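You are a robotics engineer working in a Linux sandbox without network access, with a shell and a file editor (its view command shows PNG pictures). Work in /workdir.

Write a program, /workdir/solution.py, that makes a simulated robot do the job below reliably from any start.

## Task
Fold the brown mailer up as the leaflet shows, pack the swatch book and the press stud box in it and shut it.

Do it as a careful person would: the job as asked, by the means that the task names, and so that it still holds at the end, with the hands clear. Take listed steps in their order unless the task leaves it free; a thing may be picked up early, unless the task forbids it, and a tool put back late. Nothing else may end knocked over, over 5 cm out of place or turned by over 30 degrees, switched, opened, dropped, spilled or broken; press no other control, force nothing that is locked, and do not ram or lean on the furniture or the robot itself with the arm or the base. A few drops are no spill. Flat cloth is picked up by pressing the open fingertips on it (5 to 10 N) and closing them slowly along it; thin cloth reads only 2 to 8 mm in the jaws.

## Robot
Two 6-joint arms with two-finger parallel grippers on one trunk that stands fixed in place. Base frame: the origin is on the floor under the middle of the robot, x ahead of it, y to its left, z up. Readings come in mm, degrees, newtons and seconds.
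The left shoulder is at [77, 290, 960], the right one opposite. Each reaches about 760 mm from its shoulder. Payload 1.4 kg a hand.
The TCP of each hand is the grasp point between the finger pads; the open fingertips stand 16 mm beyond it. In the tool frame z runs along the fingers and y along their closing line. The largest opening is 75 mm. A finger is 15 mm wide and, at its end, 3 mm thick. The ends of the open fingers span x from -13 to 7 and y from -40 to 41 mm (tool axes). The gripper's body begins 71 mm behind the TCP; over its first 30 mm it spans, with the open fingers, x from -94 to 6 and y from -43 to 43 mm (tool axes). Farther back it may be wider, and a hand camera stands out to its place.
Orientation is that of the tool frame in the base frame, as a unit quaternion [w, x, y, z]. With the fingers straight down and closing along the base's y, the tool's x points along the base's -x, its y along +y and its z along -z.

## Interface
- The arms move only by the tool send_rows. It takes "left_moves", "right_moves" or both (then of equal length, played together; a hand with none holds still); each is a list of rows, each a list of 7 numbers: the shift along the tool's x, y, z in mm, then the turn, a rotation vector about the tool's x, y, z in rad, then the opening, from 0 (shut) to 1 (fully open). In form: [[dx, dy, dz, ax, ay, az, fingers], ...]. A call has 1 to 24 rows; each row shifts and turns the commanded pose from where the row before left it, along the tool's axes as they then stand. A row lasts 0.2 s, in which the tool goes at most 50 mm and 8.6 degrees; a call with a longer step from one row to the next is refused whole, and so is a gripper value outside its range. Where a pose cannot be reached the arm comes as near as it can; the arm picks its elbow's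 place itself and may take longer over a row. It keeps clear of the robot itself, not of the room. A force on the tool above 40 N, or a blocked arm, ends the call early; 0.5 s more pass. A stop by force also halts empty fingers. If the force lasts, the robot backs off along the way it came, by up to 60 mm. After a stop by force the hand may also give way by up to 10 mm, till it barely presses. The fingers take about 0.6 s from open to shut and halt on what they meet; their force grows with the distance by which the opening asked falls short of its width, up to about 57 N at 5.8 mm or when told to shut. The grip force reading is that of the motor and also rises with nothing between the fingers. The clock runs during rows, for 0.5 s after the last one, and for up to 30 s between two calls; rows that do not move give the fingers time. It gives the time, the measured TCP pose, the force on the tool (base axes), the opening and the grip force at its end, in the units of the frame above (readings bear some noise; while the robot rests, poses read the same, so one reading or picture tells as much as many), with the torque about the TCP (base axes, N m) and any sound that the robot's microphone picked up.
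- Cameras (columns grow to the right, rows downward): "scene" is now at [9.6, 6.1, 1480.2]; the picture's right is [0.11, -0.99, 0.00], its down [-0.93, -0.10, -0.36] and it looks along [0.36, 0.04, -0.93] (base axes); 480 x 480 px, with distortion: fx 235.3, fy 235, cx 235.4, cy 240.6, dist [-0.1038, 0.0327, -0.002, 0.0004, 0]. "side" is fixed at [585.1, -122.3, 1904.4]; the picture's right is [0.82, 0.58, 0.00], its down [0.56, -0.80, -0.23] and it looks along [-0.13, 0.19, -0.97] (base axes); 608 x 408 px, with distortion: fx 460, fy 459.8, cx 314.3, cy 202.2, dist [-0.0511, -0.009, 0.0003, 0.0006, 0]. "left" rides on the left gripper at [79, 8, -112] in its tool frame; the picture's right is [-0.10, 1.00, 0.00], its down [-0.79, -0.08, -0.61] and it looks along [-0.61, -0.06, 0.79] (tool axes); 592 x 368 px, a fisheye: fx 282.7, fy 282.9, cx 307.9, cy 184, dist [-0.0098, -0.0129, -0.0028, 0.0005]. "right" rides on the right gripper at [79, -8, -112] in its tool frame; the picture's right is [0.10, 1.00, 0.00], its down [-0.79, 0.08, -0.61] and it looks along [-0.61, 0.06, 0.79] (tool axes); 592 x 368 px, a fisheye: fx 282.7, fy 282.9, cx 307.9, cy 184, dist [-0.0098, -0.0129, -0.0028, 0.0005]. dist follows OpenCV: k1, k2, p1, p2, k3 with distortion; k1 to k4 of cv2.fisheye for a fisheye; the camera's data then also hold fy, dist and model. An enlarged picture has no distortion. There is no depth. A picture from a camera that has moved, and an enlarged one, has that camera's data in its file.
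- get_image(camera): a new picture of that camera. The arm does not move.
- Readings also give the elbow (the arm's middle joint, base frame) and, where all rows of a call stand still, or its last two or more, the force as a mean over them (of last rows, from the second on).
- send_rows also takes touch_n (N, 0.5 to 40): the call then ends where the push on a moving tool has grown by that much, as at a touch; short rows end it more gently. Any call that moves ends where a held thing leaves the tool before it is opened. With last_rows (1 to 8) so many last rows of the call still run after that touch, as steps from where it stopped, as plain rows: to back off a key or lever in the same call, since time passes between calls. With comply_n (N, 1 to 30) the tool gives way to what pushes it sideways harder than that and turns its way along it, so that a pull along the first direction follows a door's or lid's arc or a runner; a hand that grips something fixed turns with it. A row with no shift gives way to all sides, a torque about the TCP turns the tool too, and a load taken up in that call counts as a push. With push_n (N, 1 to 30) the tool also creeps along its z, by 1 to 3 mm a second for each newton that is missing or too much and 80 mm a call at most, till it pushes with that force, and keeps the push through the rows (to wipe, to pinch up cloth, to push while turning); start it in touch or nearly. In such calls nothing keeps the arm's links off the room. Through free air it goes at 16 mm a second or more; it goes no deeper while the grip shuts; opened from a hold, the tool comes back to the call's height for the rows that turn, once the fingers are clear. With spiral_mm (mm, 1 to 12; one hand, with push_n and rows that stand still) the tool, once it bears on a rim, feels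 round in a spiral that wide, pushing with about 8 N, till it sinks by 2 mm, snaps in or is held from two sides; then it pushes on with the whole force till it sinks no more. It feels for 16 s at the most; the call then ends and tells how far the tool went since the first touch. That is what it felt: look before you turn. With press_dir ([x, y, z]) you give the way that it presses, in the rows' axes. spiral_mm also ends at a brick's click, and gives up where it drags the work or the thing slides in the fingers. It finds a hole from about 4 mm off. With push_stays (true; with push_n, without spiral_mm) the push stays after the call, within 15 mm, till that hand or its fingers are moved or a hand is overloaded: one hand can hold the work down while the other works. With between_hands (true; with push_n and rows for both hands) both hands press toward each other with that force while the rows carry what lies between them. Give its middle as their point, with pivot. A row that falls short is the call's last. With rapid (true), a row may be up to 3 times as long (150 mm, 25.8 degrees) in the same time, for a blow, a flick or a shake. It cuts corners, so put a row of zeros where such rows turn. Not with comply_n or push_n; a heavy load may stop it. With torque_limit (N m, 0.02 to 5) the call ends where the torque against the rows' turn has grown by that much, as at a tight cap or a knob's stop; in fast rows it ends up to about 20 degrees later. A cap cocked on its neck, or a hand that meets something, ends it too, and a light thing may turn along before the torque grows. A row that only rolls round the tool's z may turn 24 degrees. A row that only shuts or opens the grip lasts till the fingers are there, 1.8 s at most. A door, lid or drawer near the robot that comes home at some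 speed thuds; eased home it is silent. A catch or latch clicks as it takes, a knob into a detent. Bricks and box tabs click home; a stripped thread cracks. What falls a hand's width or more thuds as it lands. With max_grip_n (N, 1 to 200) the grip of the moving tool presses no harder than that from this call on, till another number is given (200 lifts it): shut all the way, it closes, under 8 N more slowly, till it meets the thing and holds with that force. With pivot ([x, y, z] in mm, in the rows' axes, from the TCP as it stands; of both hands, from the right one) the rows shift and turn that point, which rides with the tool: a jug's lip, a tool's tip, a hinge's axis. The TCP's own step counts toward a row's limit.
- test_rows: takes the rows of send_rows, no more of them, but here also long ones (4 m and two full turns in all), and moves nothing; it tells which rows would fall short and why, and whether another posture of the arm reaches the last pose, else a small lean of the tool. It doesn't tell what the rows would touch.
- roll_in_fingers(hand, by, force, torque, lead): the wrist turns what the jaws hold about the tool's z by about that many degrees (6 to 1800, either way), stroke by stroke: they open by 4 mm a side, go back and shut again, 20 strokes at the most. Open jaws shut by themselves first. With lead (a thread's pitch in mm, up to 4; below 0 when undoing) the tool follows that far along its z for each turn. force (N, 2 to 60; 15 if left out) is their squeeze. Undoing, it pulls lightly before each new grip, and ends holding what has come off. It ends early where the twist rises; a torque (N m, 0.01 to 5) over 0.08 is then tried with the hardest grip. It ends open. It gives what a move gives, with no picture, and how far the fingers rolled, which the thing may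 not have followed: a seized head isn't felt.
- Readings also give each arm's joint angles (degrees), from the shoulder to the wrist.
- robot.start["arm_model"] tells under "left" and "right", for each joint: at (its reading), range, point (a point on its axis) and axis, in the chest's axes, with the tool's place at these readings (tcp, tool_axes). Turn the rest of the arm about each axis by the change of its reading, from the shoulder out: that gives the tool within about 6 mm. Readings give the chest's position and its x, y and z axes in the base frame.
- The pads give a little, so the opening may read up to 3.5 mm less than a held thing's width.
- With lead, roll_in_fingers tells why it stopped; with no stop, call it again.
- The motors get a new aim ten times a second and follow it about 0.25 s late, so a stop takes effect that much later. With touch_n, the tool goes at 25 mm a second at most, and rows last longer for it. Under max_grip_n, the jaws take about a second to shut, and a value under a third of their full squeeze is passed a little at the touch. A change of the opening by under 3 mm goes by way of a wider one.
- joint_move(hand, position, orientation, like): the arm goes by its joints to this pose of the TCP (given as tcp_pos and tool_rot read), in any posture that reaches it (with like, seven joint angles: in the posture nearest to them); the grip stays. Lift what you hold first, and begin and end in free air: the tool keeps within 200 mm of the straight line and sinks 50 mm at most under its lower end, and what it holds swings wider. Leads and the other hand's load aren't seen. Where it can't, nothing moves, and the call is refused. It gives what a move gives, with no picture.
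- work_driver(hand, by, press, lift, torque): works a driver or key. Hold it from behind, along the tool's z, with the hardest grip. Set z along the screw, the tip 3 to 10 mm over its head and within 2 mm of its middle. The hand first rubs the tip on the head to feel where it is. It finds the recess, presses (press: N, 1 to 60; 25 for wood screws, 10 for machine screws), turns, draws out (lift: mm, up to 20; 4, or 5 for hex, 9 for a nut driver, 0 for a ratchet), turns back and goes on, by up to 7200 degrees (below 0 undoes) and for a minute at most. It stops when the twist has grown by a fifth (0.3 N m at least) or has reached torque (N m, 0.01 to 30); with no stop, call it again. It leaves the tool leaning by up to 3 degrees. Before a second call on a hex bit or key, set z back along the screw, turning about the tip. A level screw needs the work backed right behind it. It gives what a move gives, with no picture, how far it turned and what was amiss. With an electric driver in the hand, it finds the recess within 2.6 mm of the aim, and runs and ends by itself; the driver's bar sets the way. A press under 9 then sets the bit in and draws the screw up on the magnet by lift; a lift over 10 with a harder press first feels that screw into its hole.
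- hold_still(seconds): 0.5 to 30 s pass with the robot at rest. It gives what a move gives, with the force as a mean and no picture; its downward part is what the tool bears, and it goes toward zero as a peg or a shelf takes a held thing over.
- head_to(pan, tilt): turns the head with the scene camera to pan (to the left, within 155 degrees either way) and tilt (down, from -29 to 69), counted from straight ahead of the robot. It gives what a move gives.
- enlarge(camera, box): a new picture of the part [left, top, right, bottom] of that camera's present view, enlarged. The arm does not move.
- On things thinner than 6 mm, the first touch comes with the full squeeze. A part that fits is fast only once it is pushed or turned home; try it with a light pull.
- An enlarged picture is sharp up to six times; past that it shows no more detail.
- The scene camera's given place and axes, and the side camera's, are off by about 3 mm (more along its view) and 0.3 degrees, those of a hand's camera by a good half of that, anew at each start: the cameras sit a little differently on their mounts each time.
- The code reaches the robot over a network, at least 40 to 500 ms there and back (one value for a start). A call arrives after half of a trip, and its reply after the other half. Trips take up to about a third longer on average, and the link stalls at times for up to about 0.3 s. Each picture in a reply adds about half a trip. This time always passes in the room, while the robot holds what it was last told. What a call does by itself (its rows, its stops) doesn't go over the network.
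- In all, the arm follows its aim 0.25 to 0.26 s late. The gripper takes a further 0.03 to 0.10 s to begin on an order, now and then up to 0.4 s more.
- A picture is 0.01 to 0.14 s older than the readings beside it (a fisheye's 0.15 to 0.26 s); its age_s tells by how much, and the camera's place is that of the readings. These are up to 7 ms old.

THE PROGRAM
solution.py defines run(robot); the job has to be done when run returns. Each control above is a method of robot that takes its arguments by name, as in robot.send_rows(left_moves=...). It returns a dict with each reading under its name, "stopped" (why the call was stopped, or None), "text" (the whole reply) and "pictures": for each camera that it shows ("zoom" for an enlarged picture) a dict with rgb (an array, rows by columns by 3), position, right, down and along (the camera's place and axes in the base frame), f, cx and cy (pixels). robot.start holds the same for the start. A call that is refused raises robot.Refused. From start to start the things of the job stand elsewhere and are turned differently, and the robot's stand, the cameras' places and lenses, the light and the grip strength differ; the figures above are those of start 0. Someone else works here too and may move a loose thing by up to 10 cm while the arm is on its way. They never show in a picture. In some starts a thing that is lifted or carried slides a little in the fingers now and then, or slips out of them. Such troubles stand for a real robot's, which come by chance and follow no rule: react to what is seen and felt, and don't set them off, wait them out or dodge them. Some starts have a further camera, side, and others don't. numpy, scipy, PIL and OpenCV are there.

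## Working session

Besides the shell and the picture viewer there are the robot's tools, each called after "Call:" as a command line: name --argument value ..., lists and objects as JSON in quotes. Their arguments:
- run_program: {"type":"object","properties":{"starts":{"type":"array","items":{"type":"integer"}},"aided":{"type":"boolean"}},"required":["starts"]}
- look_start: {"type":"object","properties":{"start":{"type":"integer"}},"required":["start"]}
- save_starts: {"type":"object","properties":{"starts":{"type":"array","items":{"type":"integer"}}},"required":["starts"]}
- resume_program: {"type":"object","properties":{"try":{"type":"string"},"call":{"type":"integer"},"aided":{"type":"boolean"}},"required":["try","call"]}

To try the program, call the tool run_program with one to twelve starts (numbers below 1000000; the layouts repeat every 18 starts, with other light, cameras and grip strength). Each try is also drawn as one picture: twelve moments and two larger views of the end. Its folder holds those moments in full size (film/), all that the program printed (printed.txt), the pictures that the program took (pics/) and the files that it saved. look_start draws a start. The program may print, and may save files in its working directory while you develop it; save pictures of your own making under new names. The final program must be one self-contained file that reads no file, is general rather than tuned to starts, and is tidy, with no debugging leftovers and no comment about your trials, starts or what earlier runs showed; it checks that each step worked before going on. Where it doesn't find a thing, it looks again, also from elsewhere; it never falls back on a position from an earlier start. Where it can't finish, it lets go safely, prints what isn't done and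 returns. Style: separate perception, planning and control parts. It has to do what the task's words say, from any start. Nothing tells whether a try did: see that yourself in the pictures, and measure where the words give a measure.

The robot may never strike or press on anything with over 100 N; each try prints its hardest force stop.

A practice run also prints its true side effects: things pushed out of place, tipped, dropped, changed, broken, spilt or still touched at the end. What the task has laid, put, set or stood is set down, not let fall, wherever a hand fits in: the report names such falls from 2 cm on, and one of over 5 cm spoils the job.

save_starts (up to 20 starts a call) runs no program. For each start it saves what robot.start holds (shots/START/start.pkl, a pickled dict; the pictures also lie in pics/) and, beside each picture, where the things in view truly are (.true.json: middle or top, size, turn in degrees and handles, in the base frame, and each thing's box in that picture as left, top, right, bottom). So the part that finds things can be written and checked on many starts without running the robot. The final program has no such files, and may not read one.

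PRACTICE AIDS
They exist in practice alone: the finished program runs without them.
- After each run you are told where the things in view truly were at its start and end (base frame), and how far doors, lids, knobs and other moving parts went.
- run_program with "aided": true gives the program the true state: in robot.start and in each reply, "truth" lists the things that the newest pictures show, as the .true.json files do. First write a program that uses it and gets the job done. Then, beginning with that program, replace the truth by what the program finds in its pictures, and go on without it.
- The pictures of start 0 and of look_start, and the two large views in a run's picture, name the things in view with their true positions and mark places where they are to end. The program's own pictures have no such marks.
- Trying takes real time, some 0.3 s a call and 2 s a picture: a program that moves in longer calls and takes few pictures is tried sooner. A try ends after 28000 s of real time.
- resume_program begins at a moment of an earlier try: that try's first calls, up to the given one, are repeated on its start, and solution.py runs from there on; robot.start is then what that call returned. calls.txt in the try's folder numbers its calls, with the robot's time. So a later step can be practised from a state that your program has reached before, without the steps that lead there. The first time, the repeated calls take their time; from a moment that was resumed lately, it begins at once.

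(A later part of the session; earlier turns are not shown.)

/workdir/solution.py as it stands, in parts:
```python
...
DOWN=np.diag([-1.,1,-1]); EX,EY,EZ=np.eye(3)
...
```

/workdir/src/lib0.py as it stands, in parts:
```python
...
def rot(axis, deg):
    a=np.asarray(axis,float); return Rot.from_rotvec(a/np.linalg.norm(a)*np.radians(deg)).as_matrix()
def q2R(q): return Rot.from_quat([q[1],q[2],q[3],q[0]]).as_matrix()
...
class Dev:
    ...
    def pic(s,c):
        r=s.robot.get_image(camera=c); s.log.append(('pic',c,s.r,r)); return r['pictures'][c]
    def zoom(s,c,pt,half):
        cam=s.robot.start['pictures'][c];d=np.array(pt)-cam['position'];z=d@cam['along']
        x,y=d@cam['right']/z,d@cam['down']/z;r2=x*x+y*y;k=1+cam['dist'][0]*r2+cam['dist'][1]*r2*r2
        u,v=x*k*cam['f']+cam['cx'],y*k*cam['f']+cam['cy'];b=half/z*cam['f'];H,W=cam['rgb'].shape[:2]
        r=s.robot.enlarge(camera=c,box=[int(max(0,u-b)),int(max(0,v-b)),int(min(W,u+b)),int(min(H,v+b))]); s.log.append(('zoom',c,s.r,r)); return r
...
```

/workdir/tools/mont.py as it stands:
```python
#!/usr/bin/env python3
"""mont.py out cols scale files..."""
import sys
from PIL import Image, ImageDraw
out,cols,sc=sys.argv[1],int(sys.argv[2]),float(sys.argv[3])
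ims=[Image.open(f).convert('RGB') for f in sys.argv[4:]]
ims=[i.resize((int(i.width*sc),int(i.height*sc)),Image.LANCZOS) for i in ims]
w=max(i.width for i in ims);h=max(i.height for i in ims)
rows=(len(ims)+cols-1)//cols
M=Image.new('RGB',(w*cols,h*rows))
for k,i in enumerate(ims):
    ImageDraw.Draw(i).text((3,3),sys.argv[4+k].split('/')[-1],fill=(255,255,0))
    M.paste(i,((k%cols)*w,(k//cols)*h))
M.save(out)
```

View /workdir/pics/m.png

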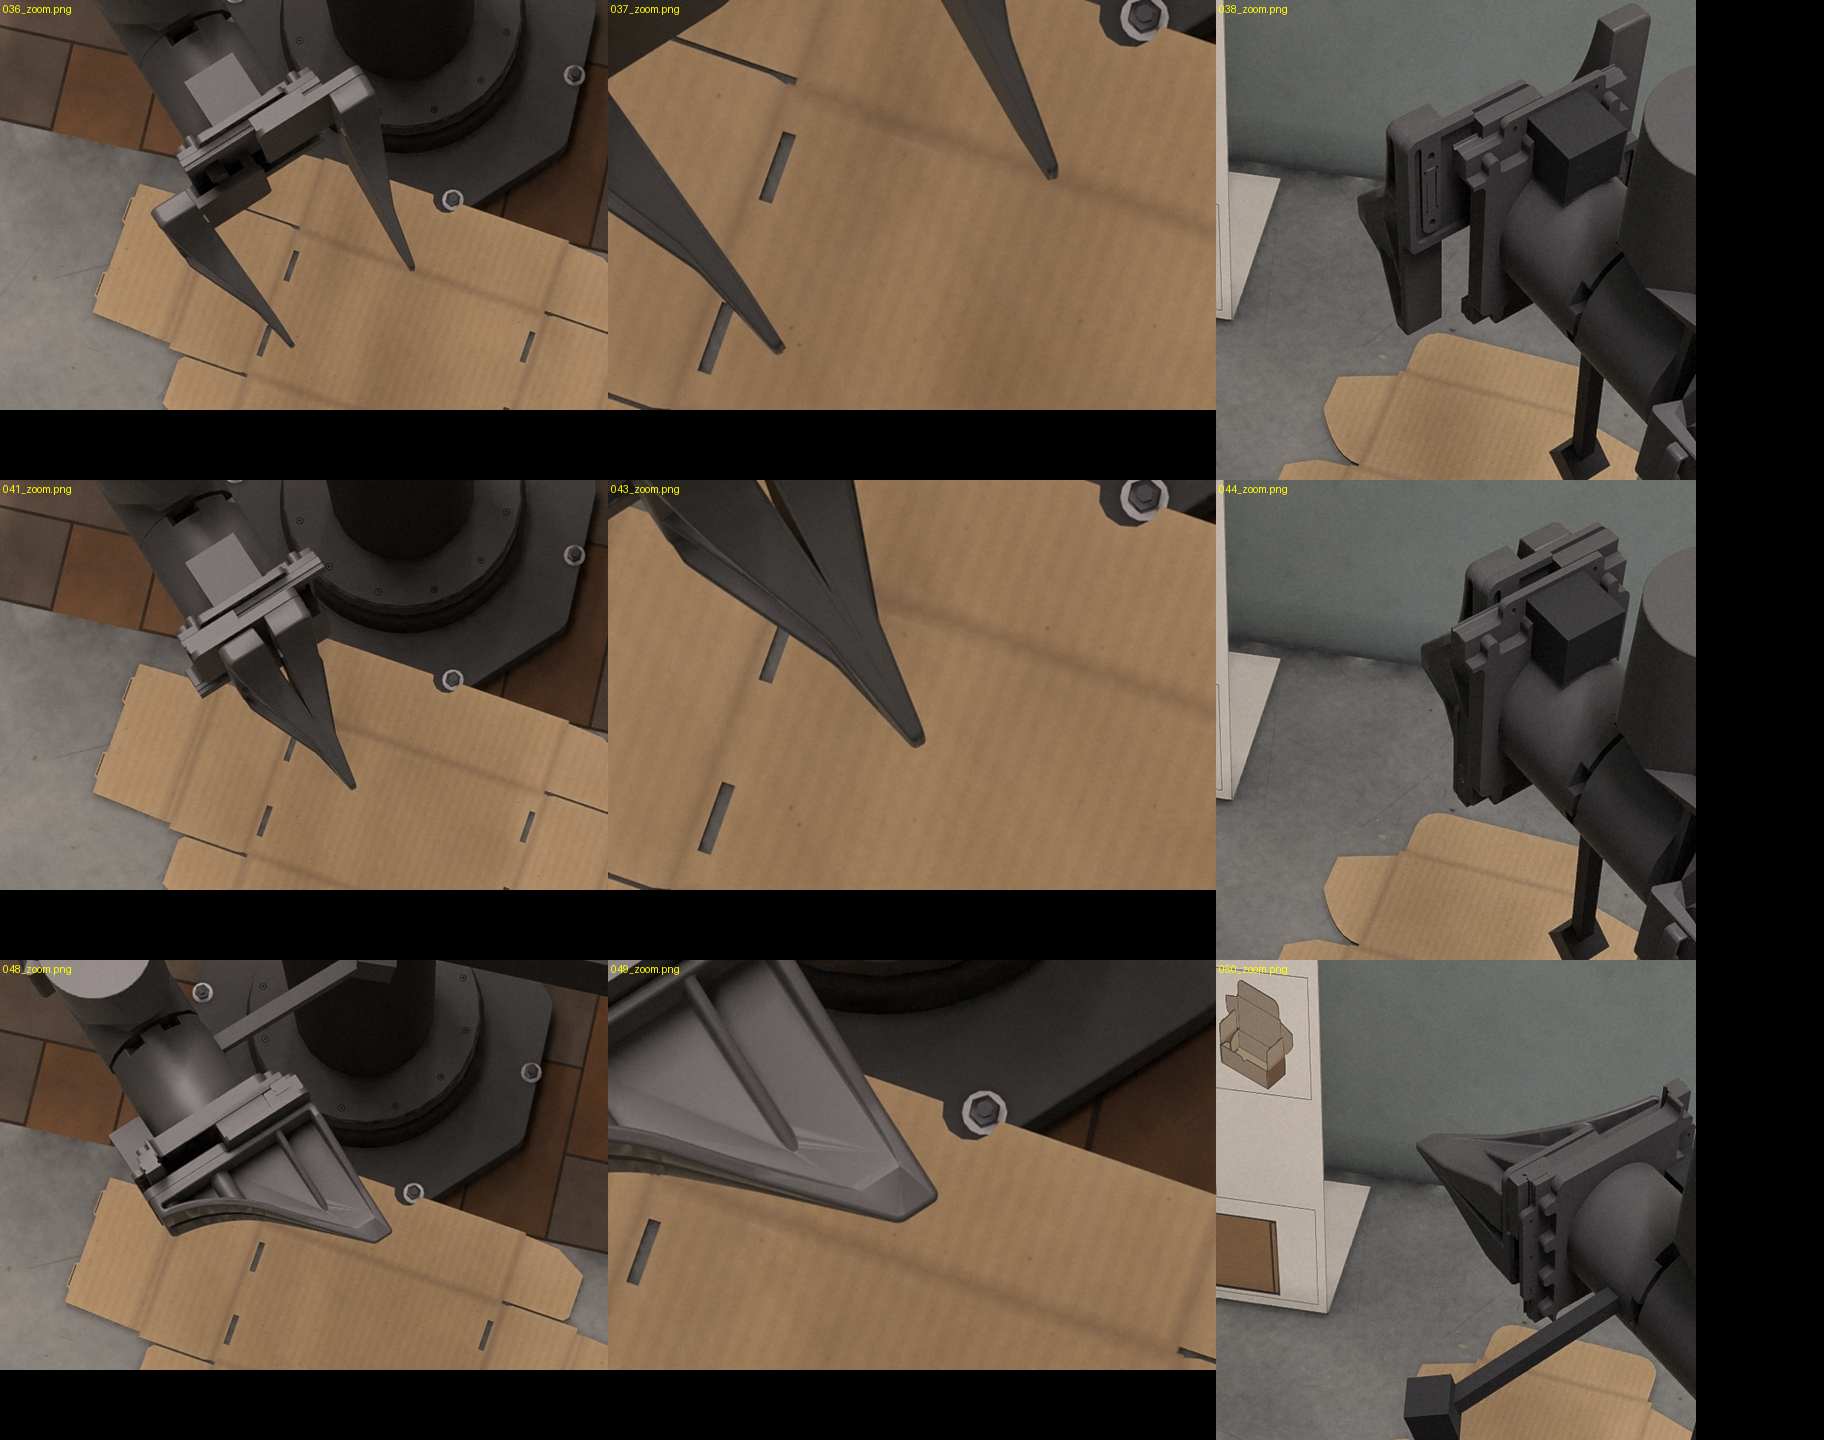

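```bash
cd /workdir; cat > tools/fitfk.py <<'E'
import sys;sys.path.insert(0,'src')
from lib0 import *
from scipy.optimize import least_squares
np.set_printoptions(precision=2)
D=[]
for s in range(18):
    d=pickle.load(open(f'shots/{s}/start.pkl','rb'))
    for h in('left','right'):
        m=d['arm_model'][h];D.append((h,np.delete(m['at'],2),np.array(m['tcp'])+[0,0,960],np.array(m['tool_axes']).T))
def fk(h,q,P):
    s=1 if h=='left' else -1
    R=rot(EZ,-s*q[0]);p=np.array([60,300*s,960])+R@[P[0],0,0]
    R=R@rot(EY,q[1]);p=p+R@[0,0,P[1]]
    R=R@rot(EY,q[2]);p=p+R@[-P[2],0,P[3]]
    R=R@rot(EY,q[3]);p=p+R@[0,P[4],P[5]]
    R=R@rot(EX,-s*(q[4]-90))@rot(EZ,-s*q[5]);p=p+R@[P[6],P[7],P[8]]
    return p,R
def res(P,D): return np.array([np.r_[fk(h,q,P)[0]-p,np.degrees(Rot.from_matrix(fk(h,q,P)[1].T@R).as_rotvec())] for h,q,p,R in D])
r=least_squares(lambda P:res(P,D).ravel(),[20,264,60,245,0,74,44,0,166]);print(r.x,np.abs(res(r.x,D)).max(0))
L=pickle.load(open('runs/003_start5/log.pkl','rb'))
D2=[('right',np.delete(l[-1]['right_joint angles'],2),np.array(l[-1]['right_tcp_pos']),q2R(l[-1]['right_tool_rot'])) for l in L if l[0]=='go']
r=least_squares(lambda P:res(P,D+D2).ravel(),[20,264,60,245,0,74,44,0,166]);print(r.x,np.abs(res(r.x,D+D2)).max(0))
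print(res([20,264,60,245,0,74,44,0,166],D2)[-11::2])
m=d['arm_model']['left'];print(np.linalg.norm(np.diff(m['point'],axis=0),axis=1))
import cv2
Z=[l for l in L if l[0]=='zoom'];outs=[]
for k,(a,b) in ((0,(1,2)),(3,(1,2)),(6,(0,2)),(9,(0,2))):
    l=Z[k];p=np.array(l[2]['right_tcp_pos']);R=q2R(l[2]['right_tool_rot']);cam=l[3]['pictures']['zoom'];S=2.5
    A,B=np.meshgrid(np.arange(-120,100,1/S),np.arange(-160,30,1/S))
    W=p+A[...,None]*R[:,a]+B[...,None]*R[:,b]
    d=W-cam['position'];z=d@cam['along'];u=(d@cam['right'])/z*cam['f']+cam['cx'];v=(d@cam['down'])/z*cam['f']+cam['cy']
    o=cv2.remap(cam['rgb'][...,::-1].copy(),u.astype('f'),v.astype('f'),cv2.INTER_CUBIC);o=(255*(o/255.)**.6).astype('uint8');g=o.copy()
    for x in range(-120,100,20): cv2.line(g,(int((x+120)*S),0),(int((x+120)*S),999),(0,255,255));cv2.putText(o,str(x),(int((x+120)*S),12),0,.4,(0,0,255))
    for x in range(-160,30,20): cv2.line(g,(0,int((x+160)*S)),(999,int((x+160)*S)),(0,255,255));cv2.putText(o,str(x),(0,int((x+160)*S)),0,.4,(0,0,255))
    outs.append(cv2.addWeighted(o,.75,g,.25,0))
cv2.imwrite('pics/m.png',np.vstack([np.hstack(outs[:2]),np.hstack(outs[2:])]))
E
python3 tools/fitfk.py;  P=runs/003_start5/pics; tools/mont.py pics/m2.png 2 1 $P/059_right.png $P/062_right.png
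```

```text
[ 20.09 263.92  59.97 244.95   0.01  74.84  44.02  -0.01 165.38] [0.07 0.09 0.08 0.01 0.01 0.01]
[ 20.01 263.93  59.97 245.03  -0.04  77.9   44.     0.05 162.35] [0.49 0.6  0.64 0.19 0.15 0.13]
[[-0.1  -0.29  0.75 -0.02  0.11  0.06]
 [ 0.14 -0.64 -0.05  0.01  0.05 -0.06]
 [-0.77  0.01 -0.03  0.04 -0.11 -0.04]
 [ 0.05 -0.24  0.22 -0.01  0.   -0.04]
 [ 0.25 -0.14  0.78  0.1   0.03  0.05]
 [ 0.2  -0.17  0.41  0.    0.   -0.01]]
[ 45.55   0.   264.03 252.14  83.86  53.07]
```

View /workdir/pics/m.png

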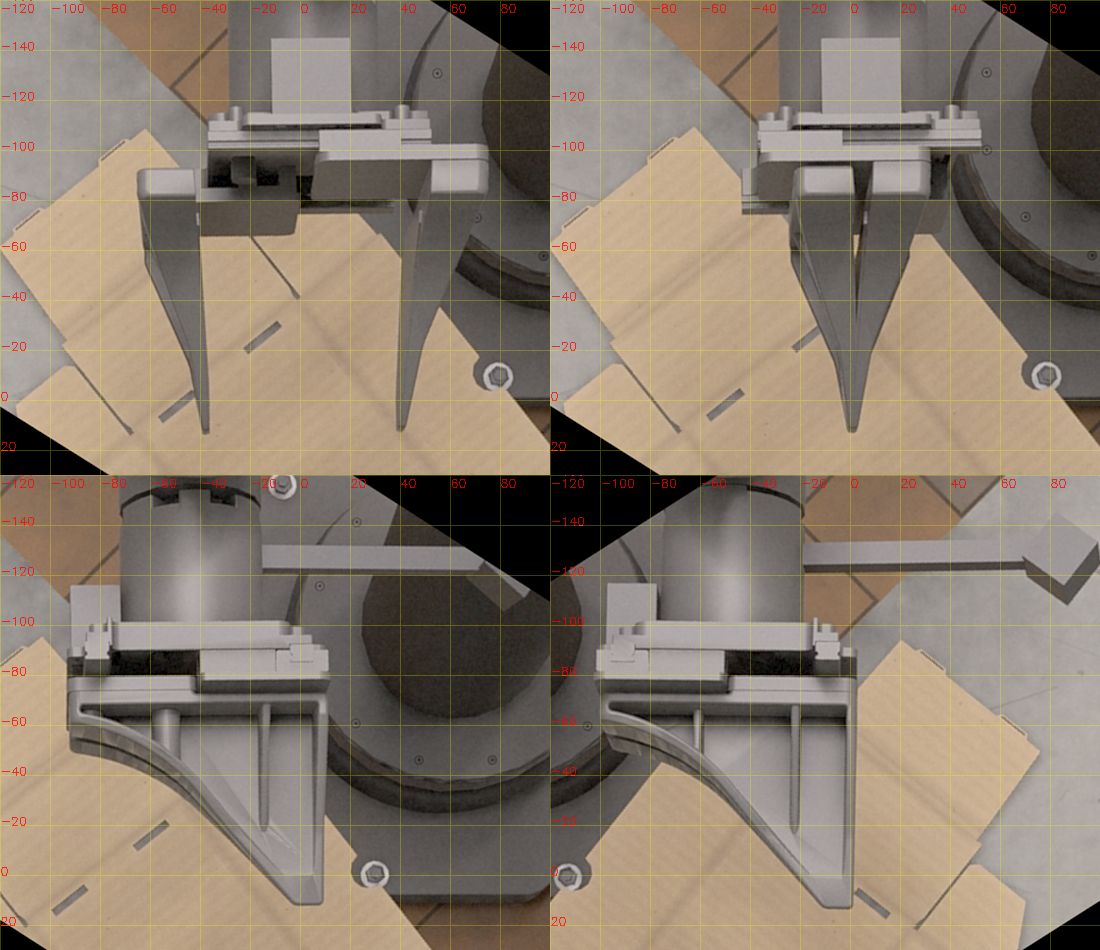

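View /workdir/pics/m2.png

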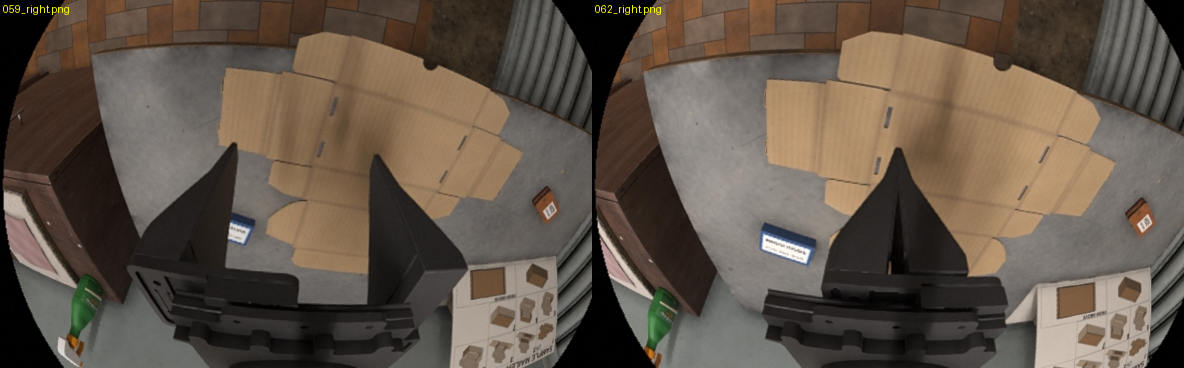

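```bash
cd /workdir
cat > src/kin.py <<'E'
import pickle, time
import numpy as np
import cv2
from scipy.spatial.transform import Rotation as Rot
np.set_printoptions(precision=1, suppress=True, linewidth=200)
EX,EY,EZ=np.eye(3); DOWN=np.diag([-1.,1,-1])
def rx(d):
    c,s=np.cos(np.radians(d)),np.sin(np.radians(d)); return np.array([[1,0,0],[0,c,-s],[0,s,c]])
def ry(d):
    c,s=np.cos(np.radians(d)),np.sin(np.radians(d)); return np.array([[c,0,s],[0,1,0],[-s,0,c]])
def rz(d):
    c,s=np.cos(np.radians(d)),np.sin(np.radians(d)); return np.array([[c,-s,0],[s,c,0],[0,0,1]])
def q2R(q): return Rot.from_quat([q[1],q[2],q[3],q[0]]).as_matrix()
SG={'left':1,'right':-1}
LO=np.array([-148,-88,2,-88,2,-118.]);HI=np.array([173,118,175,88,178,118.])
L5,L6=74,166.3
def chain(h,q):
    s=SG[h];R=rz(-s*q[0]);p=np.array([60.,300*s,960]);P=[p];A=[-s*EZ];Rs=[R]
    p=p+R@[20,0,0];R=R@ry(q[1]);P.append(p);A.append(R[:,1]);Rs.append(R)
    p=p+R@[0,0,264];R=R@ry(q[2]);P.append(p);A.append(R[:,1]);Rs.append(R)
    p=p+R@[-60,0,245];R=R@ry(q[3]);P.append(p);A.append(R[:,1]);Rs.append(R)
    p=p+R@[0,0,L5];R=R@rx(-s*(q[4]-90));P.append(p);A.append(-s*R[:,0]);Rs.append(R)
    R=R@rz(-s*q[5]);P.append(p);A.append(-s*R[:,2]);Rs.append(R)
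    return np.array(P),np.array(A),Rs,p+R@[44,0,L6],R
def fk(h,q): return chain(h,q)[3:]
def ik(h,p,R):
    s=SG[h];w=p-R@[44,0,L6]-[60,300*s,960];az=np.degrees(np.arctan2(w[1],w[0]))
    M=rz(-az)@R;b=np.degrees(np.arcsin(np.clip(-M[1,2],-1,1)));ph=np.degrees(np.arctan2(M[0,2],M[2,2]))%360;c=np.degrees(np.arctan2(M[1,0],M[1,1]))
    r=np.hypot(w[0],w[1])-20-L5*np.sin(np.radians(ph));z=w[2]-L5*np.cos(np.radians(ph));F=np.hypot(60,245)
    k=(r*r+z*z-264**2-F*F)/(2*264*F);e=np.arccos(np.clip(k,-1,1))
    q2=np.degrees(np.arctan2(r,z)-np.arctan2(F*np.sin(e),264+F*np.cos(e)));q3=np.degrees(e+np.arctan2(60,245))
    q=np.array([-s*az,q2,q3,ph-q2-q3,90-s*b,-s*c])
    margin=min((q-LO).min(),(HI-q).min(),(264+F-np.hypot(r,z))/2)
    return q,margin
def project(cam,P):
    d=np.asarray(P,float)-cam['position'];x,y,z=d@cam['right'],d@cam['down'],d@cam['along'];m=cam.get('model')
    if m=='fisheye':
        r=np.hypot(x,y)+1e-9;t=np.arctan2(r,z);k=cam['dist'];t2=t*t;g=t*(1+t2*(k[0]+t2*(k[1]+t2*(k[2]+t2*k[3]))))/r;x,y=x*g,y*g
    else:
        x,y=x/z,y/z
        if m=='radial':
            k1,k2,p1,p2,k3=cam['dist'];r2=x*x+y*y;g=1+r2*(k1+r2*(k2+r2*k3))
            x,y=x*g+2*p1*x*y+p2*(r2+2*x*x),y*g+p1*(r2+2*y*y)+2*p2*x*y
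    return np.stack([x*cam['f']+cam['cx'],y*cam.get('fy',cam['f'])+cam['cy']],-1)
def tool(yaw,tilt=0,toward=0):
    """fingers down, camera side facing azimuth yaw+180; then fingers leaned by tilt toward azimuth `toward`"""
    return rz(toward)@ry(-tilt)@rz(-toward)@rz(yaw)@DOWN
def joints(r,h): return np.delete(r[h+'_joint angles'],2)
PIV={'back wall':(59,0),'front wall':(-59,0),'lid':(120,0),'tuck flap':(234.3,0)}
for n,s in(('left',1),('right',-1)):
    PIV.update({n+' back ear':(90.3,100*s),n+' front ear':(-90.3,100*s),n+' outer wall':(0,103.3*s),n+' wall top':(0,164.3*s),n+' inner wall':(0,171.1*s),n+' lid wing':(176,91.6*s)})
def true_flat(th):
    A=[];B=[]
    for t in th:
        if t['name']=='brown mailer': A.append((0,0));B.append(t['centre'][:2])
        if 'moves' in t: A.append(PIV[t['name'][13:]]);B.append(t['pivot'][:2])
    a=np.array(A)@[1,1j];b=np.array(B)@[1,1j];w=np.angle(((b-b.mean())*np.conj(a-a.mean())).sum());c=b.mean()-a.mean()*np.exp(1j*w)
    return np.array([c.real,c.imag,np.degrees(w)])
E
cat > src/dev.py <<'E'
class Dev:
    def __init__(s,robot):
        s.robot=robot; s.r=robot.start; s.log=[]; s.out=open('out.txt','w')
        s.p={h:np.array(s.r[h+'_tcp_pos']) for h in SG}
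        s.R={h:q2R(s.r[h+'_tool_rot']) for h in SG}
        s.g={h:s.r[h+'_width']/75 for h in SG}
    def say(s,*a): print(*a,file=s.out,flush=True)
    def send(s,h,path,g,**kw):
        rows=[]
        for p,R in path:
            rows.append([float(x) for x in np.r_[s.R[h].T@(p-s.p[h]),Rot.from_matrix(s.R[h].T@R).as_rotvec(),g]]);s.p[h],s.R[h],s.g[h]=p,R,g
        for i in range(0,len(rows),24):
            s.r=s.robot.send_rows(**{h+'_moves':rows[i:i+24]},**kw)
            if s.r['stopped']: s.say('STOP',s.r['stopped']);break
        s.log.append(('go',h,p,R,s.r))
        s.say(h[0],s.r['time_s'],p,'err',s.r[h+'_tcp_pos']-p,'dq',joints(s.r,h)-ik(h,p,R)[0],'F',s.r[h+'_contact_force'])
    def goj(s,h,p,R,g=None):
        q0=ik(h,s.p[h],s.R[h])[0];q1,m=ik(h,np.array(p,float),R);assert m>2,(q1,m)
        n=1
        while True:
            path=[fk(h,q0+(q1-q0)*i/n) for i in range(n+1)]
            if all(np.linalg.norm(a[0]-b[0])<40 and Rot.from_matrix(a[1].T@b[1]).magnitude()<.14 for a,b in zip(path,path[1:])):break
            n+=1
        s.send(h,path[1:]+path[-1:]*2,s.g[h] if g is None else g)
    def pic(s,c):
        r=s.robot.get_image(camera=c); s.log.append(('pic',c,s.r,r)); return r['pictures'][c]
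    def save(s): pickle.dump(s.log,open('log.pkl','wb'))
E
cat src/kin.py src/dev.py - > solution.py <<'E'
def run(robot):
    d=Dev(robot);rng=np.random.default_rng(1);B=true_flat(robot.start['truth']);d.log.append(('start',robot.start))
    for h in SG: d.goj(h,[260,380*SG[h],960],tool(0),0)
    for h in SG:
        s=SG[h];Ps=[]
        while len(Ps)<26:
            p=np.array([B[0]+rng.uniform(-120,80),B[1]+rng.uniform(-150,120),rng.uniform(830,930)])
            R=tool(-45*s+rng.uniform(-110,110),rng.uniform(0,45),rng.uniform(0,360));q,m=ik(h,p,R)
            c=p+R@[79,0,-112];a=R@[-.61,0,.79];v=np.r_[B[:2],740]-c
            if m>8 and v@a/np.linalg.norm(v)>.88 and (p+R@[-44,0,-200])[0]<520: Ps.append((q,p,R))
        q=joints(d.r,h)
        while Ps:
            i=int(np.argmin([np.abs(x[0]-q).max() for x in Ps]));q,p,R=Ps.pop(i)
            d.goj(h,p,R);d.pic(h)
        d.goj(h,[260,380*s,960],tool(0),0)
    d.pic('scene');d.save()
E
```

```text
(no output)
```

Call:
run_program --starts '[0,3,13]' --aided true

```text
start 0: the program ran to its end; ended at 160 s after 109 calls; force stops 0; side effects: none; picture: runs/004_start0/film.png
truly, at the start (base frame, mm): brown mailer middle [440.0, -5.0, 741.0], turned -108.0 degrees; swatch book middle [331.0, 342.0, 748.0], turned 61.0 degrees; brown mailer inside top [444.0, -6.0, 743.0], turned -108.0 degrees; press stud box middle [516.0, -269.0, 749.0], turned 105.0 degrees; brown mailer left front ear middle [395.0, 142.0, 741.0], turned to -0.0 degrees (shut 90.0, open 0.0); brown mailer front wall middle [355.0, 22.0, 741.0], turned to 0.0 degrees (shut 90.0, open 0.0); brown mailer left outer wall middle [481.0, 123.0, 741.0], turned to -0.0 degrees (shut 90.0, open 0.0); brown mailer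 left wall top middle [492.0, 155.0, 741.0], turned to 0.0 degrees (shut 90.0, open 0.0); brown mailer left inner wall middle [502.0, 187.0, 741.0], turned to 0.0 degrees (shut 90.0, open 0.0); brown mailer right front ear middle [318.0, -98.0, 741.0], turned to -0.0 degrees (shut 90.0, open 0.0); brown mailer left back ear middle [563.0, 88.0, 741.0], turned to 0.0 degrees (shut 90.0, open 0.0); brown mailer back wall middle [526.0, -32.0, 741.0], turned to -0.0 degrees (shut 90.0, open 0.0); brown mailer right outer wall middle [400.0, -132.0, 741.0], turned to -0.0 degrees (shut 90.0, open 0.0); brown mailer right inner wall middle [379.0, -196.0, 741.0], turned to 0.0 degrees (shut 90.0, open 0.0); brown mailer right wall top middle [389.0, -165.0, 741.0], turned to 0.0 degrees (shut 90.0, open 0.0); brown mailer right back ear middle [486.0, -152.0, 741.0], turned to 0.0 degrees (shut 90.0, open 0.0)
truly, at the end (base frame, mm): brown mailer middle [440.0, -5.0, 741.0], turned -108.0 degrees; swatch book middle [331.0, 342.0, 748.0], turned 61.0 degrees; brown mailer inside top [444.0, -6.0, 743.0], turned -108.0 degrees; press stud box middle [516.0, -269.0, 749.0], turned 105.0 degrees; brown mailer right inner wall middle [379.0, -196.0, 741.0], turned to 0.0 degrees (shut 90.0, open 0.0); brown mailer right wall top middle [389.0, -165.0, 741.0], turned to 0.0 degrees (shut 90.0, open 0.0); brown mailer left front ear middle [395.0, 142.0, 741.0], turned to -0.0 degrees (shut 90.0, open 0.0); brown mailer right outer wall middle [400.0, -132.0, 741.0], turned to -0.0 degrees (shut 90.0, open 0.0); brown mailer right front ear middle [318.0, -98.0, 741.0], turned to -0.0 degrees (shut 90.0, open 0.0); brown mailer left inner wall middle [502.0, 187.0, 741.0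], turned to 0.0 degrees (shut 90.0, open 0.0); brown mailer right back ear middle [486.0, -152.0, 741.0], turned to 0.0 degrees (shut 90.0, open 0.0); brown mailer left wall top middle [492.0, 155.0, 741.0], turned to 0.0 degrees (shut 90.0, open 0.0); brown mailer left outer wall middle [481.0, 123.0, 741.0], turned to -0.0 degrees (shut 90.0, open 0.0); brown mailer front wall middle [355.0, 22.0, 741.0], turned to 0.0 degrees (shut 90.0, open 0.0); brown mailer right lid wing middle [575.0, -168.0, 741.0], turned to 0.0 degrees (shut 90.0, open 0.0); mailer leaflet middle [690.0, 463.0, 873.0], turned -86.0 degrees
truly, parts that move: brown mailer left front ear turns from 90 (shut) to 0 (open) degrees: -0 at the start, -0 to -0 on the way, -0 at the end; brown mailer front wall turns from 90 (shut) to 0 (open) degrees: 0 at the start, 0 to 0 on the way, 0 at the end; brown mailer left outer wall turns from 90 (shut) to 0 (open) degrees: -0 at the start, -0 to -0 on the way, -0 at the end; brown mailer left wall top turns from 90 (shut) to 0 (open) degrees: 0 at the start, 0 to 0 on the way, 0 at the end; brown mailer left inner wall turns from 90 (shut) to 0 (open) degrees: 0 at the start, 0 to 0 on the way, 0 at the end; brown mailer right front ear turns from 90 (shut) to 0 (open) degrees: -0 at the start, -0 to -0 on the way, -0 at the end; brown mailer left back ear turns from 90 (shut) to 0 (open) degrees: 0 at the start, 0 to 0 on the way, 0 at the end; brown mailer back wall turns from 90 (shut) to 0 (open) degrees: -0 at the start, -0 to -0 on the way, -0 at the end

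start 3: the program ran to its end; ended at 150 s after 110 calls; force stops 0; side effects: none; picture: runs/004_start3/film.png
truly, at the start (base frame, mm): brown mailer middle [408.0, -2.0, 741.0], turned -106.0 degrees; swatch book middle [296.0, 306.0, 748.0], turned -159.0 degrees; brown mailer inside top [412.0, -3.0, 743.0], turned -106.0 degrees; press stud box middle [456.0, -359.0, 749.0], turned -36.0 degrees; brown mailer right inner wall middle [354.0, -196.0, 741.0], turned to 0.0 degrees (shut 90.0, open 0.0); brown mailer right wall top middle [363.0, -164.0, 741.0], turned to 0.0 degrees (shut 90.0, open 0.0); brown mailer right outer wall middle [372.0, -131.0, 741.0], turned to -0.0 degrees (shut 90.0, open 0.0); brown mailer right front ear middle [289.0, -100.0, 741.0], turned to -0.0 degrees (shut 90.0, open 0.0); brown mailer right back ear middle [459.0, -147.0, 741.0], turned to 0.0 degrees (shut 90.0, open 0.0); brown mailer left front ear middle [357.0, 143.0, 741.0], turned to -0.0 degrees (shut 90.0, open 0.0); brown mailer right lid wing middle [549.0, -160.0, 741.0], turned to 0.0 degrees (shut 90.0, open 0.0); brown mailer front wall middle [322.0, 22.0, 741.0], turned to 0.0 degrees (shut 90.0, open 0.0); brown mailer back wall middle [494.0, -26.0, 741.0], turned to -0.0 degrees (shut 90.0, open 0.0); brown mailer left outer wall middle [444.0, 127.0, 741.0], turned to -0.0 degrees (shut 90.0, open 0.0); brown mailer left wall top middle [453.0, 160.0, 741.0], turned to 0.0 degrees (shut 90.0, open 0.0); brown mailer left inner wall middle [462.0, 192.0, 741.0], turned to 0.0 degrees (shut 90.0, open 0.0)
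truly, at the end (base frame, mm): brown mailer middle [408.0, -2.0, 741.0], turned -106.0 degrees; swatch book middle [296.0, 306.0, 748.0], turned -159.0 degrees; brown mailer inside top [412.0, -3.0, 743.0], turned -106.0 degrees; press stud box middle [456.0, -359.0, 749.0], turned -36.0 degrees; brown mailer right inner wall middle [354.0, -196.0, 741.0], turned to 0.0 degrees (shut 90.0, open 0.0); brown mailer right wall top middle [363.0, -164.0, 741.0], turned to 0.0 degrees (shut 90.0, open 0.0); brown mailer left front ear middle [357.0, 143.0, 741.0], turned to -0.0 degrees (shut 90.0, open 0.0); brown mailer right outer wall middle [372.0, -131.0, 741.0], turned to -0.0 degrees (shut 90.0, open 0.0); brown mailer right front ear middle [289.0, -100.0, 741.0], turned to -0.0 degrees (shut 90.0, open 0.0); brown mailer left inner wall middle [462.0, 192.0, 741.0], turned to 0.0 degrees (shut 90.0, open 0.0); brown mailer left wall top middle [453.0, 160.0, 741.0], turned to 0.0 degrees (shut 90.0, open 0.0); brown mailer right back ear middle [459.0, -147.0, 741.0], turned to 0.0 degrees (shut 90.0, open 0.0); brown mailer left outer wall middle [444.0, 127.0, 741.0], turned to -0.0 degrees (shut 90.0, open 0.0); mailer leaflet middle [639.0, 387.0, 873.0], turned -80.0 degrees; brown mailer right lid wing middle [549.0, -160.0, 741.0], turned to 0.0 degrees (shut 90.0, open 0.0); brown mailer front wall middle [322.0, 22.0, 741.0], turned to 0.0 degrees (shut 90.0, open 0.0)
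truly, parts that move: brown mailer right inner wall turns from 90 (shut) to 0 (open) degrees: 0 at the start, 0 to 0 on the way, 0 at the end; brown mailer right wall top turns from 90 (shut) to 0 (open) degrees: 0 at the start, 0 to 0 on the way, 0 at the end; brown mailer right outer wall turns from 90 (shut) to 0 (open) degrees: -0 at the start, -0 to -0 on the way, -0 at the end; brown mailer right front ear turns from 90 (shut) to 0 (open) degrees: -0 at the start, -0 to -0 on the way, -0 at the end; brown mailer right back ear turns from 90 (shut) to 0 (open) degrees: 0 at the start, 0 to 0 on the way, 0 at the end; brown mailer left front ear turns from 90 (shut) to 0 (open) degrees: -0 at the start, -0 to -0 on the way, -0 at the end; brown mailer right lid wing turns from 90 (shut) to 0 (open) degrees: 0 at the start, 0 to 0 on the way, 0 at the end; brown mailer front wall turns from 90 (shut) to 0 (open) degrees: 0 at the start, 0 to 0 on the way, 0 at the end

start 13: the program ran to its end; ended at 139 s after 109 calls; force stops 0; side effects: none; picture: runs/004_start13/film.png
truly, at the start (base frame, mm): brown mailer middle [373.0, 2.0, 741.0], turned -81.0 degrees; swatch book middle [355.0, 390.0, 748.0], turned 65.0 degrees; brown mailer inside top [377.0, 2.0, 743.0], turned -81.0 degrees; press stud box middle [308.0, -296.0, 749.0], turned 6.0 degrees; brown mailer left wall top middle [347.0, 168.0, 741.0], turned to 0.0 degrees (shut 90.0, open 0.0); brown mailer left inner wall middle [342.0, 200.0, 741.0], turned to 0.0 degrees (shut 90.0, open 0.0); brown mailer left outer wall middle [353.0, 134.0, 741.0], turned to -0.0 degrees (shut 90.0, open 0.0); brown mailer left back ear middle [441.0, 140.0, 741.0], turned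 to 0.0 degrees (shut 90.0, open 0.0); brown mailer left front ear middle [267.0, 113.0, 741.0], turned to -0.0 degrees (shut 90.0, open 0.0); brown mailer right front ear middle [305.0, -136.0, 741.0], turned to -0.0 degrees (shut 90.0, open 0.0); brown mailer right outer wall middle [394.0, -131.0, 741.0], turned to -0.0 degrees (shut 90.0, open 0.0); brown mailer right wall top middle [399.0, -164.0, 741.0], turned to 0.0 degrees (shut 90.0, open 0.0); brown mailer front wall middle [285.0, -12.0, 741.0], turned to 0.0 degrees (shut 90.0, open 0.0); brown mailer left lid wing middle [532.0, 142.0, 741.0], turned to 0.0 degrees (shut 90.0, open 0.0); brown mailer right inner wall middle [404.0, -197.0, 741.0], turned to 0.0 degrees (shut 90.0, open 0.0); brown mailer back wall middle [462.0, 15.0, 741.0], turned to -0.0 degrees (shut 90.0, open 0.0)
truly, at the end (base frame, mm): brown mailer middle [373.0, 2.0, 741.0], turned -81.0 degrees; swatch book middle [355.0, 390.0, 748.0], turned 65.0 degrees; brown mailer inside top [377.0, 2.0, 743.0], turned -81.0 degrees; press stud box middle [308.0, -296.0, 749.0], turned 6.0 degrees; brown mailer left inner wall middle [342.0, 200.0, 741.0], turned to 0.0 degrees (shut 90.0, open 0.0); brown mailer right inner wall middle [404.0, -197.0, 741.0], turned to 0.0 degrees (shut 90.0, open 0.0); brown mailer left wall top middle [347.0, 168.0, 741.0], turned to 0.0 degrees (shut 90.0, open 0.0); brown mailer right front ear middle [305.0, -136.0, 741.0], turned to -0.0 degrees (shut 90.0, open 0.0); brown mailer right wall top middle [399.0, -164.0, 741.0], turned to 0.0 degrees (shut 90.0, open 0.0); brown mailer left outer wall middle [353.0, 134.0, 741.0], turned to -0.0 degrees (shut 90.0, open 0.0); brown mailer left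 front ear middle [267.0, 113.0, 741.0], turned to -0.0 degrees (shut 90.0, open 0.0); brown mailer right outer wall middle [394.0, -131.0, 741.0], turned to -0.0 degrees (shut 90.0, open 0.0); brown mailer left back ear middle [441.0, 140.0, 741.0], turned to 0.0 degrees (shut 90.0, open 0.0); mailer leaflet middle [621.0, 462.0, 873.0], turned -94.0 degrees; brown mailer right back ear middle [480.0, -109.0, 741.0], turned to 0.0 degrees (shut 90.0, open 0.0); brown mailer left lid wing middle [532.0, 142.0, 741.0], turned to 0.0 degrees (shut 90.0, open 0.0)
truly, parts that move: brown mailer left wall top turns from 90 (shut) to 0 (open) degrees: 0 at the start, 0 to 0 on the way, 0 at the end; brown mailer left inner wall turns from 90 (shut) to 0 (open) degrees: 0 at the start, 0 to 0 on the way, 0 at the end; brown mailer left outer wall turns from 90 (shut) to 0 (open) degrees: -0 at the start, -0 to -0 on the way, -0 at the end; brown mailer left back ear turns from 90 (shut) to 0 (open) degrees: 0 at the start, 0 to 0 on the way, 0 at the end; brown mailer left front ear turns from 90 (shut) to 0 (open) degrees: -0 at the start, -0 to -0 on the way, -0 at the end; brown mailer right front ear turns from 90 (shut) to 0 (open) degrees: -0 at the start, -0 to -0 on the way, -0 at the end; brown mailer right outer wall turns from 90 (shut) to 0 (open) degrees: -0 at the start, -0 to -0 on the way, -0 at the end; brown mailer right wall top turns from 90 (shut) to 0 (open) degrees: 0 at the start, 0 to 0 on the way, 0 at the end
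```

```bash
cd /workdir; ls runs; R=$(ls -d runs/*|tail -1); head -16 $R/out.txt
```

```text
002_start5
003_start5
004_start0
004_start13
004_start3
l 2.5 [260. 380. 960.] err [-1.1  2.4 -1. ] dq [-0.1  0.2  0.1 -0.   0.7 -0.1] F [0.3, 0.1, -0.1]
r 5.1 [ 260. -380.  960.] err [ 2.5 -0.9 -0.7] dq [ 0.2  0.8 -0.6 -0.   0.2  0.3] F [1.4, 0.5, -0.3]
l 8.1 [345.6 108.  856.4] err [3.8 4.1 4.9] dq [-0.6 -0.8 -0.8  1.3  0.4 -0.8] F [0.6, -0.4, 0.2]
l 10.9 [317.6  69.3 898.3] err [-2.7  2.5 -4. ] dq [-0.3  0.3  0.5 -0.  -0.4 -0.4] F [-0.1, -0.2, -1.0]
l 13.1 [303. 108. 884.] err [-1.  -0.1  0.5] dq [ 0.2 -1.   1.1 -0.9  0.1  0.5] F [-1.4, -0.3, -0.6]
l 15.7 [320.1 -32.6 873.9] err [-0.7 -0.7  4.6] dq [-0.1 -0.7  0.2  0.1 -0.5  0.4] F [-1.7, 0.4, 0.0]
l 18.1 [327.5 -23.1 868.6] err [0.3 0.6 3.1] dq [-0.2 -0.5 -0.   0.3 -0.6 -0.5] F [-0.8, 1.6, -0.5]
l 20.3 [323.4  70.1 860. ] err [-3.5 -3.  -3.6] dq [ 0.5  0.9 -0.5  0.4 -0.4  0.7] F [1.4, -1.0, -0.3]
l 22.4 [322.9 -20.9 867.6] err [-1.3 -1.  -3. ] dq [-0.   0.8 -0.8  0.6 -0.5 -0.1] F [-0.3, -0.8, -0.4]
l 24.6 [370.7  33.5 862.9] err [-0.3 -2.6  0.9] dq [-0.  -0.  -0.4  0.1 -0.7  0.1] F [-0.4, 0.6, -0.6]
l 26.8 [308.8 -45.6 843.7] err [2.9 0.9 3.7] dq [-0.3 -0.5  0.1  0.   0.4  0.1] F [-1.0, 1.6, -0.4]
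l 29.4 [318.9 -14.2 844.4] err [-2.   0.3 -3.1] dq [ 0.3  0.6 -0.2  0.4  0.3 -0. ] F [0.2, -1.8, 0.0]
l 31.4 [304.8 -67.5 855.5] err [-2.  -0.6  5.5] dq [ 0.1 -1.2  0.7 -0.2 -0.5 -0. ] F [0.1, 2.1, 0.1]
l 33.8 [331.3 -40.  876.3] err [-2.   2.4 -3.4] dq [ 0.2  0.1  0.4  0.1  0.4 -0.5] F [1.1, -0.5, -0.1]
l 35.8 [314.4 -47.5 863.9] err [-0.6  0.8  2.9] dq [-0.2 -1.   0.8 -0.5 -0.5 -0.1] F [-0.4, 1.4, -0.4]
l 37.8 [325.6 -46.  853.2] err [-1.  -0.  -2.3] dq [0.3 0.3 0.  0.1 0.5 0.3] F [0.9, -0.7, 0.3]
```

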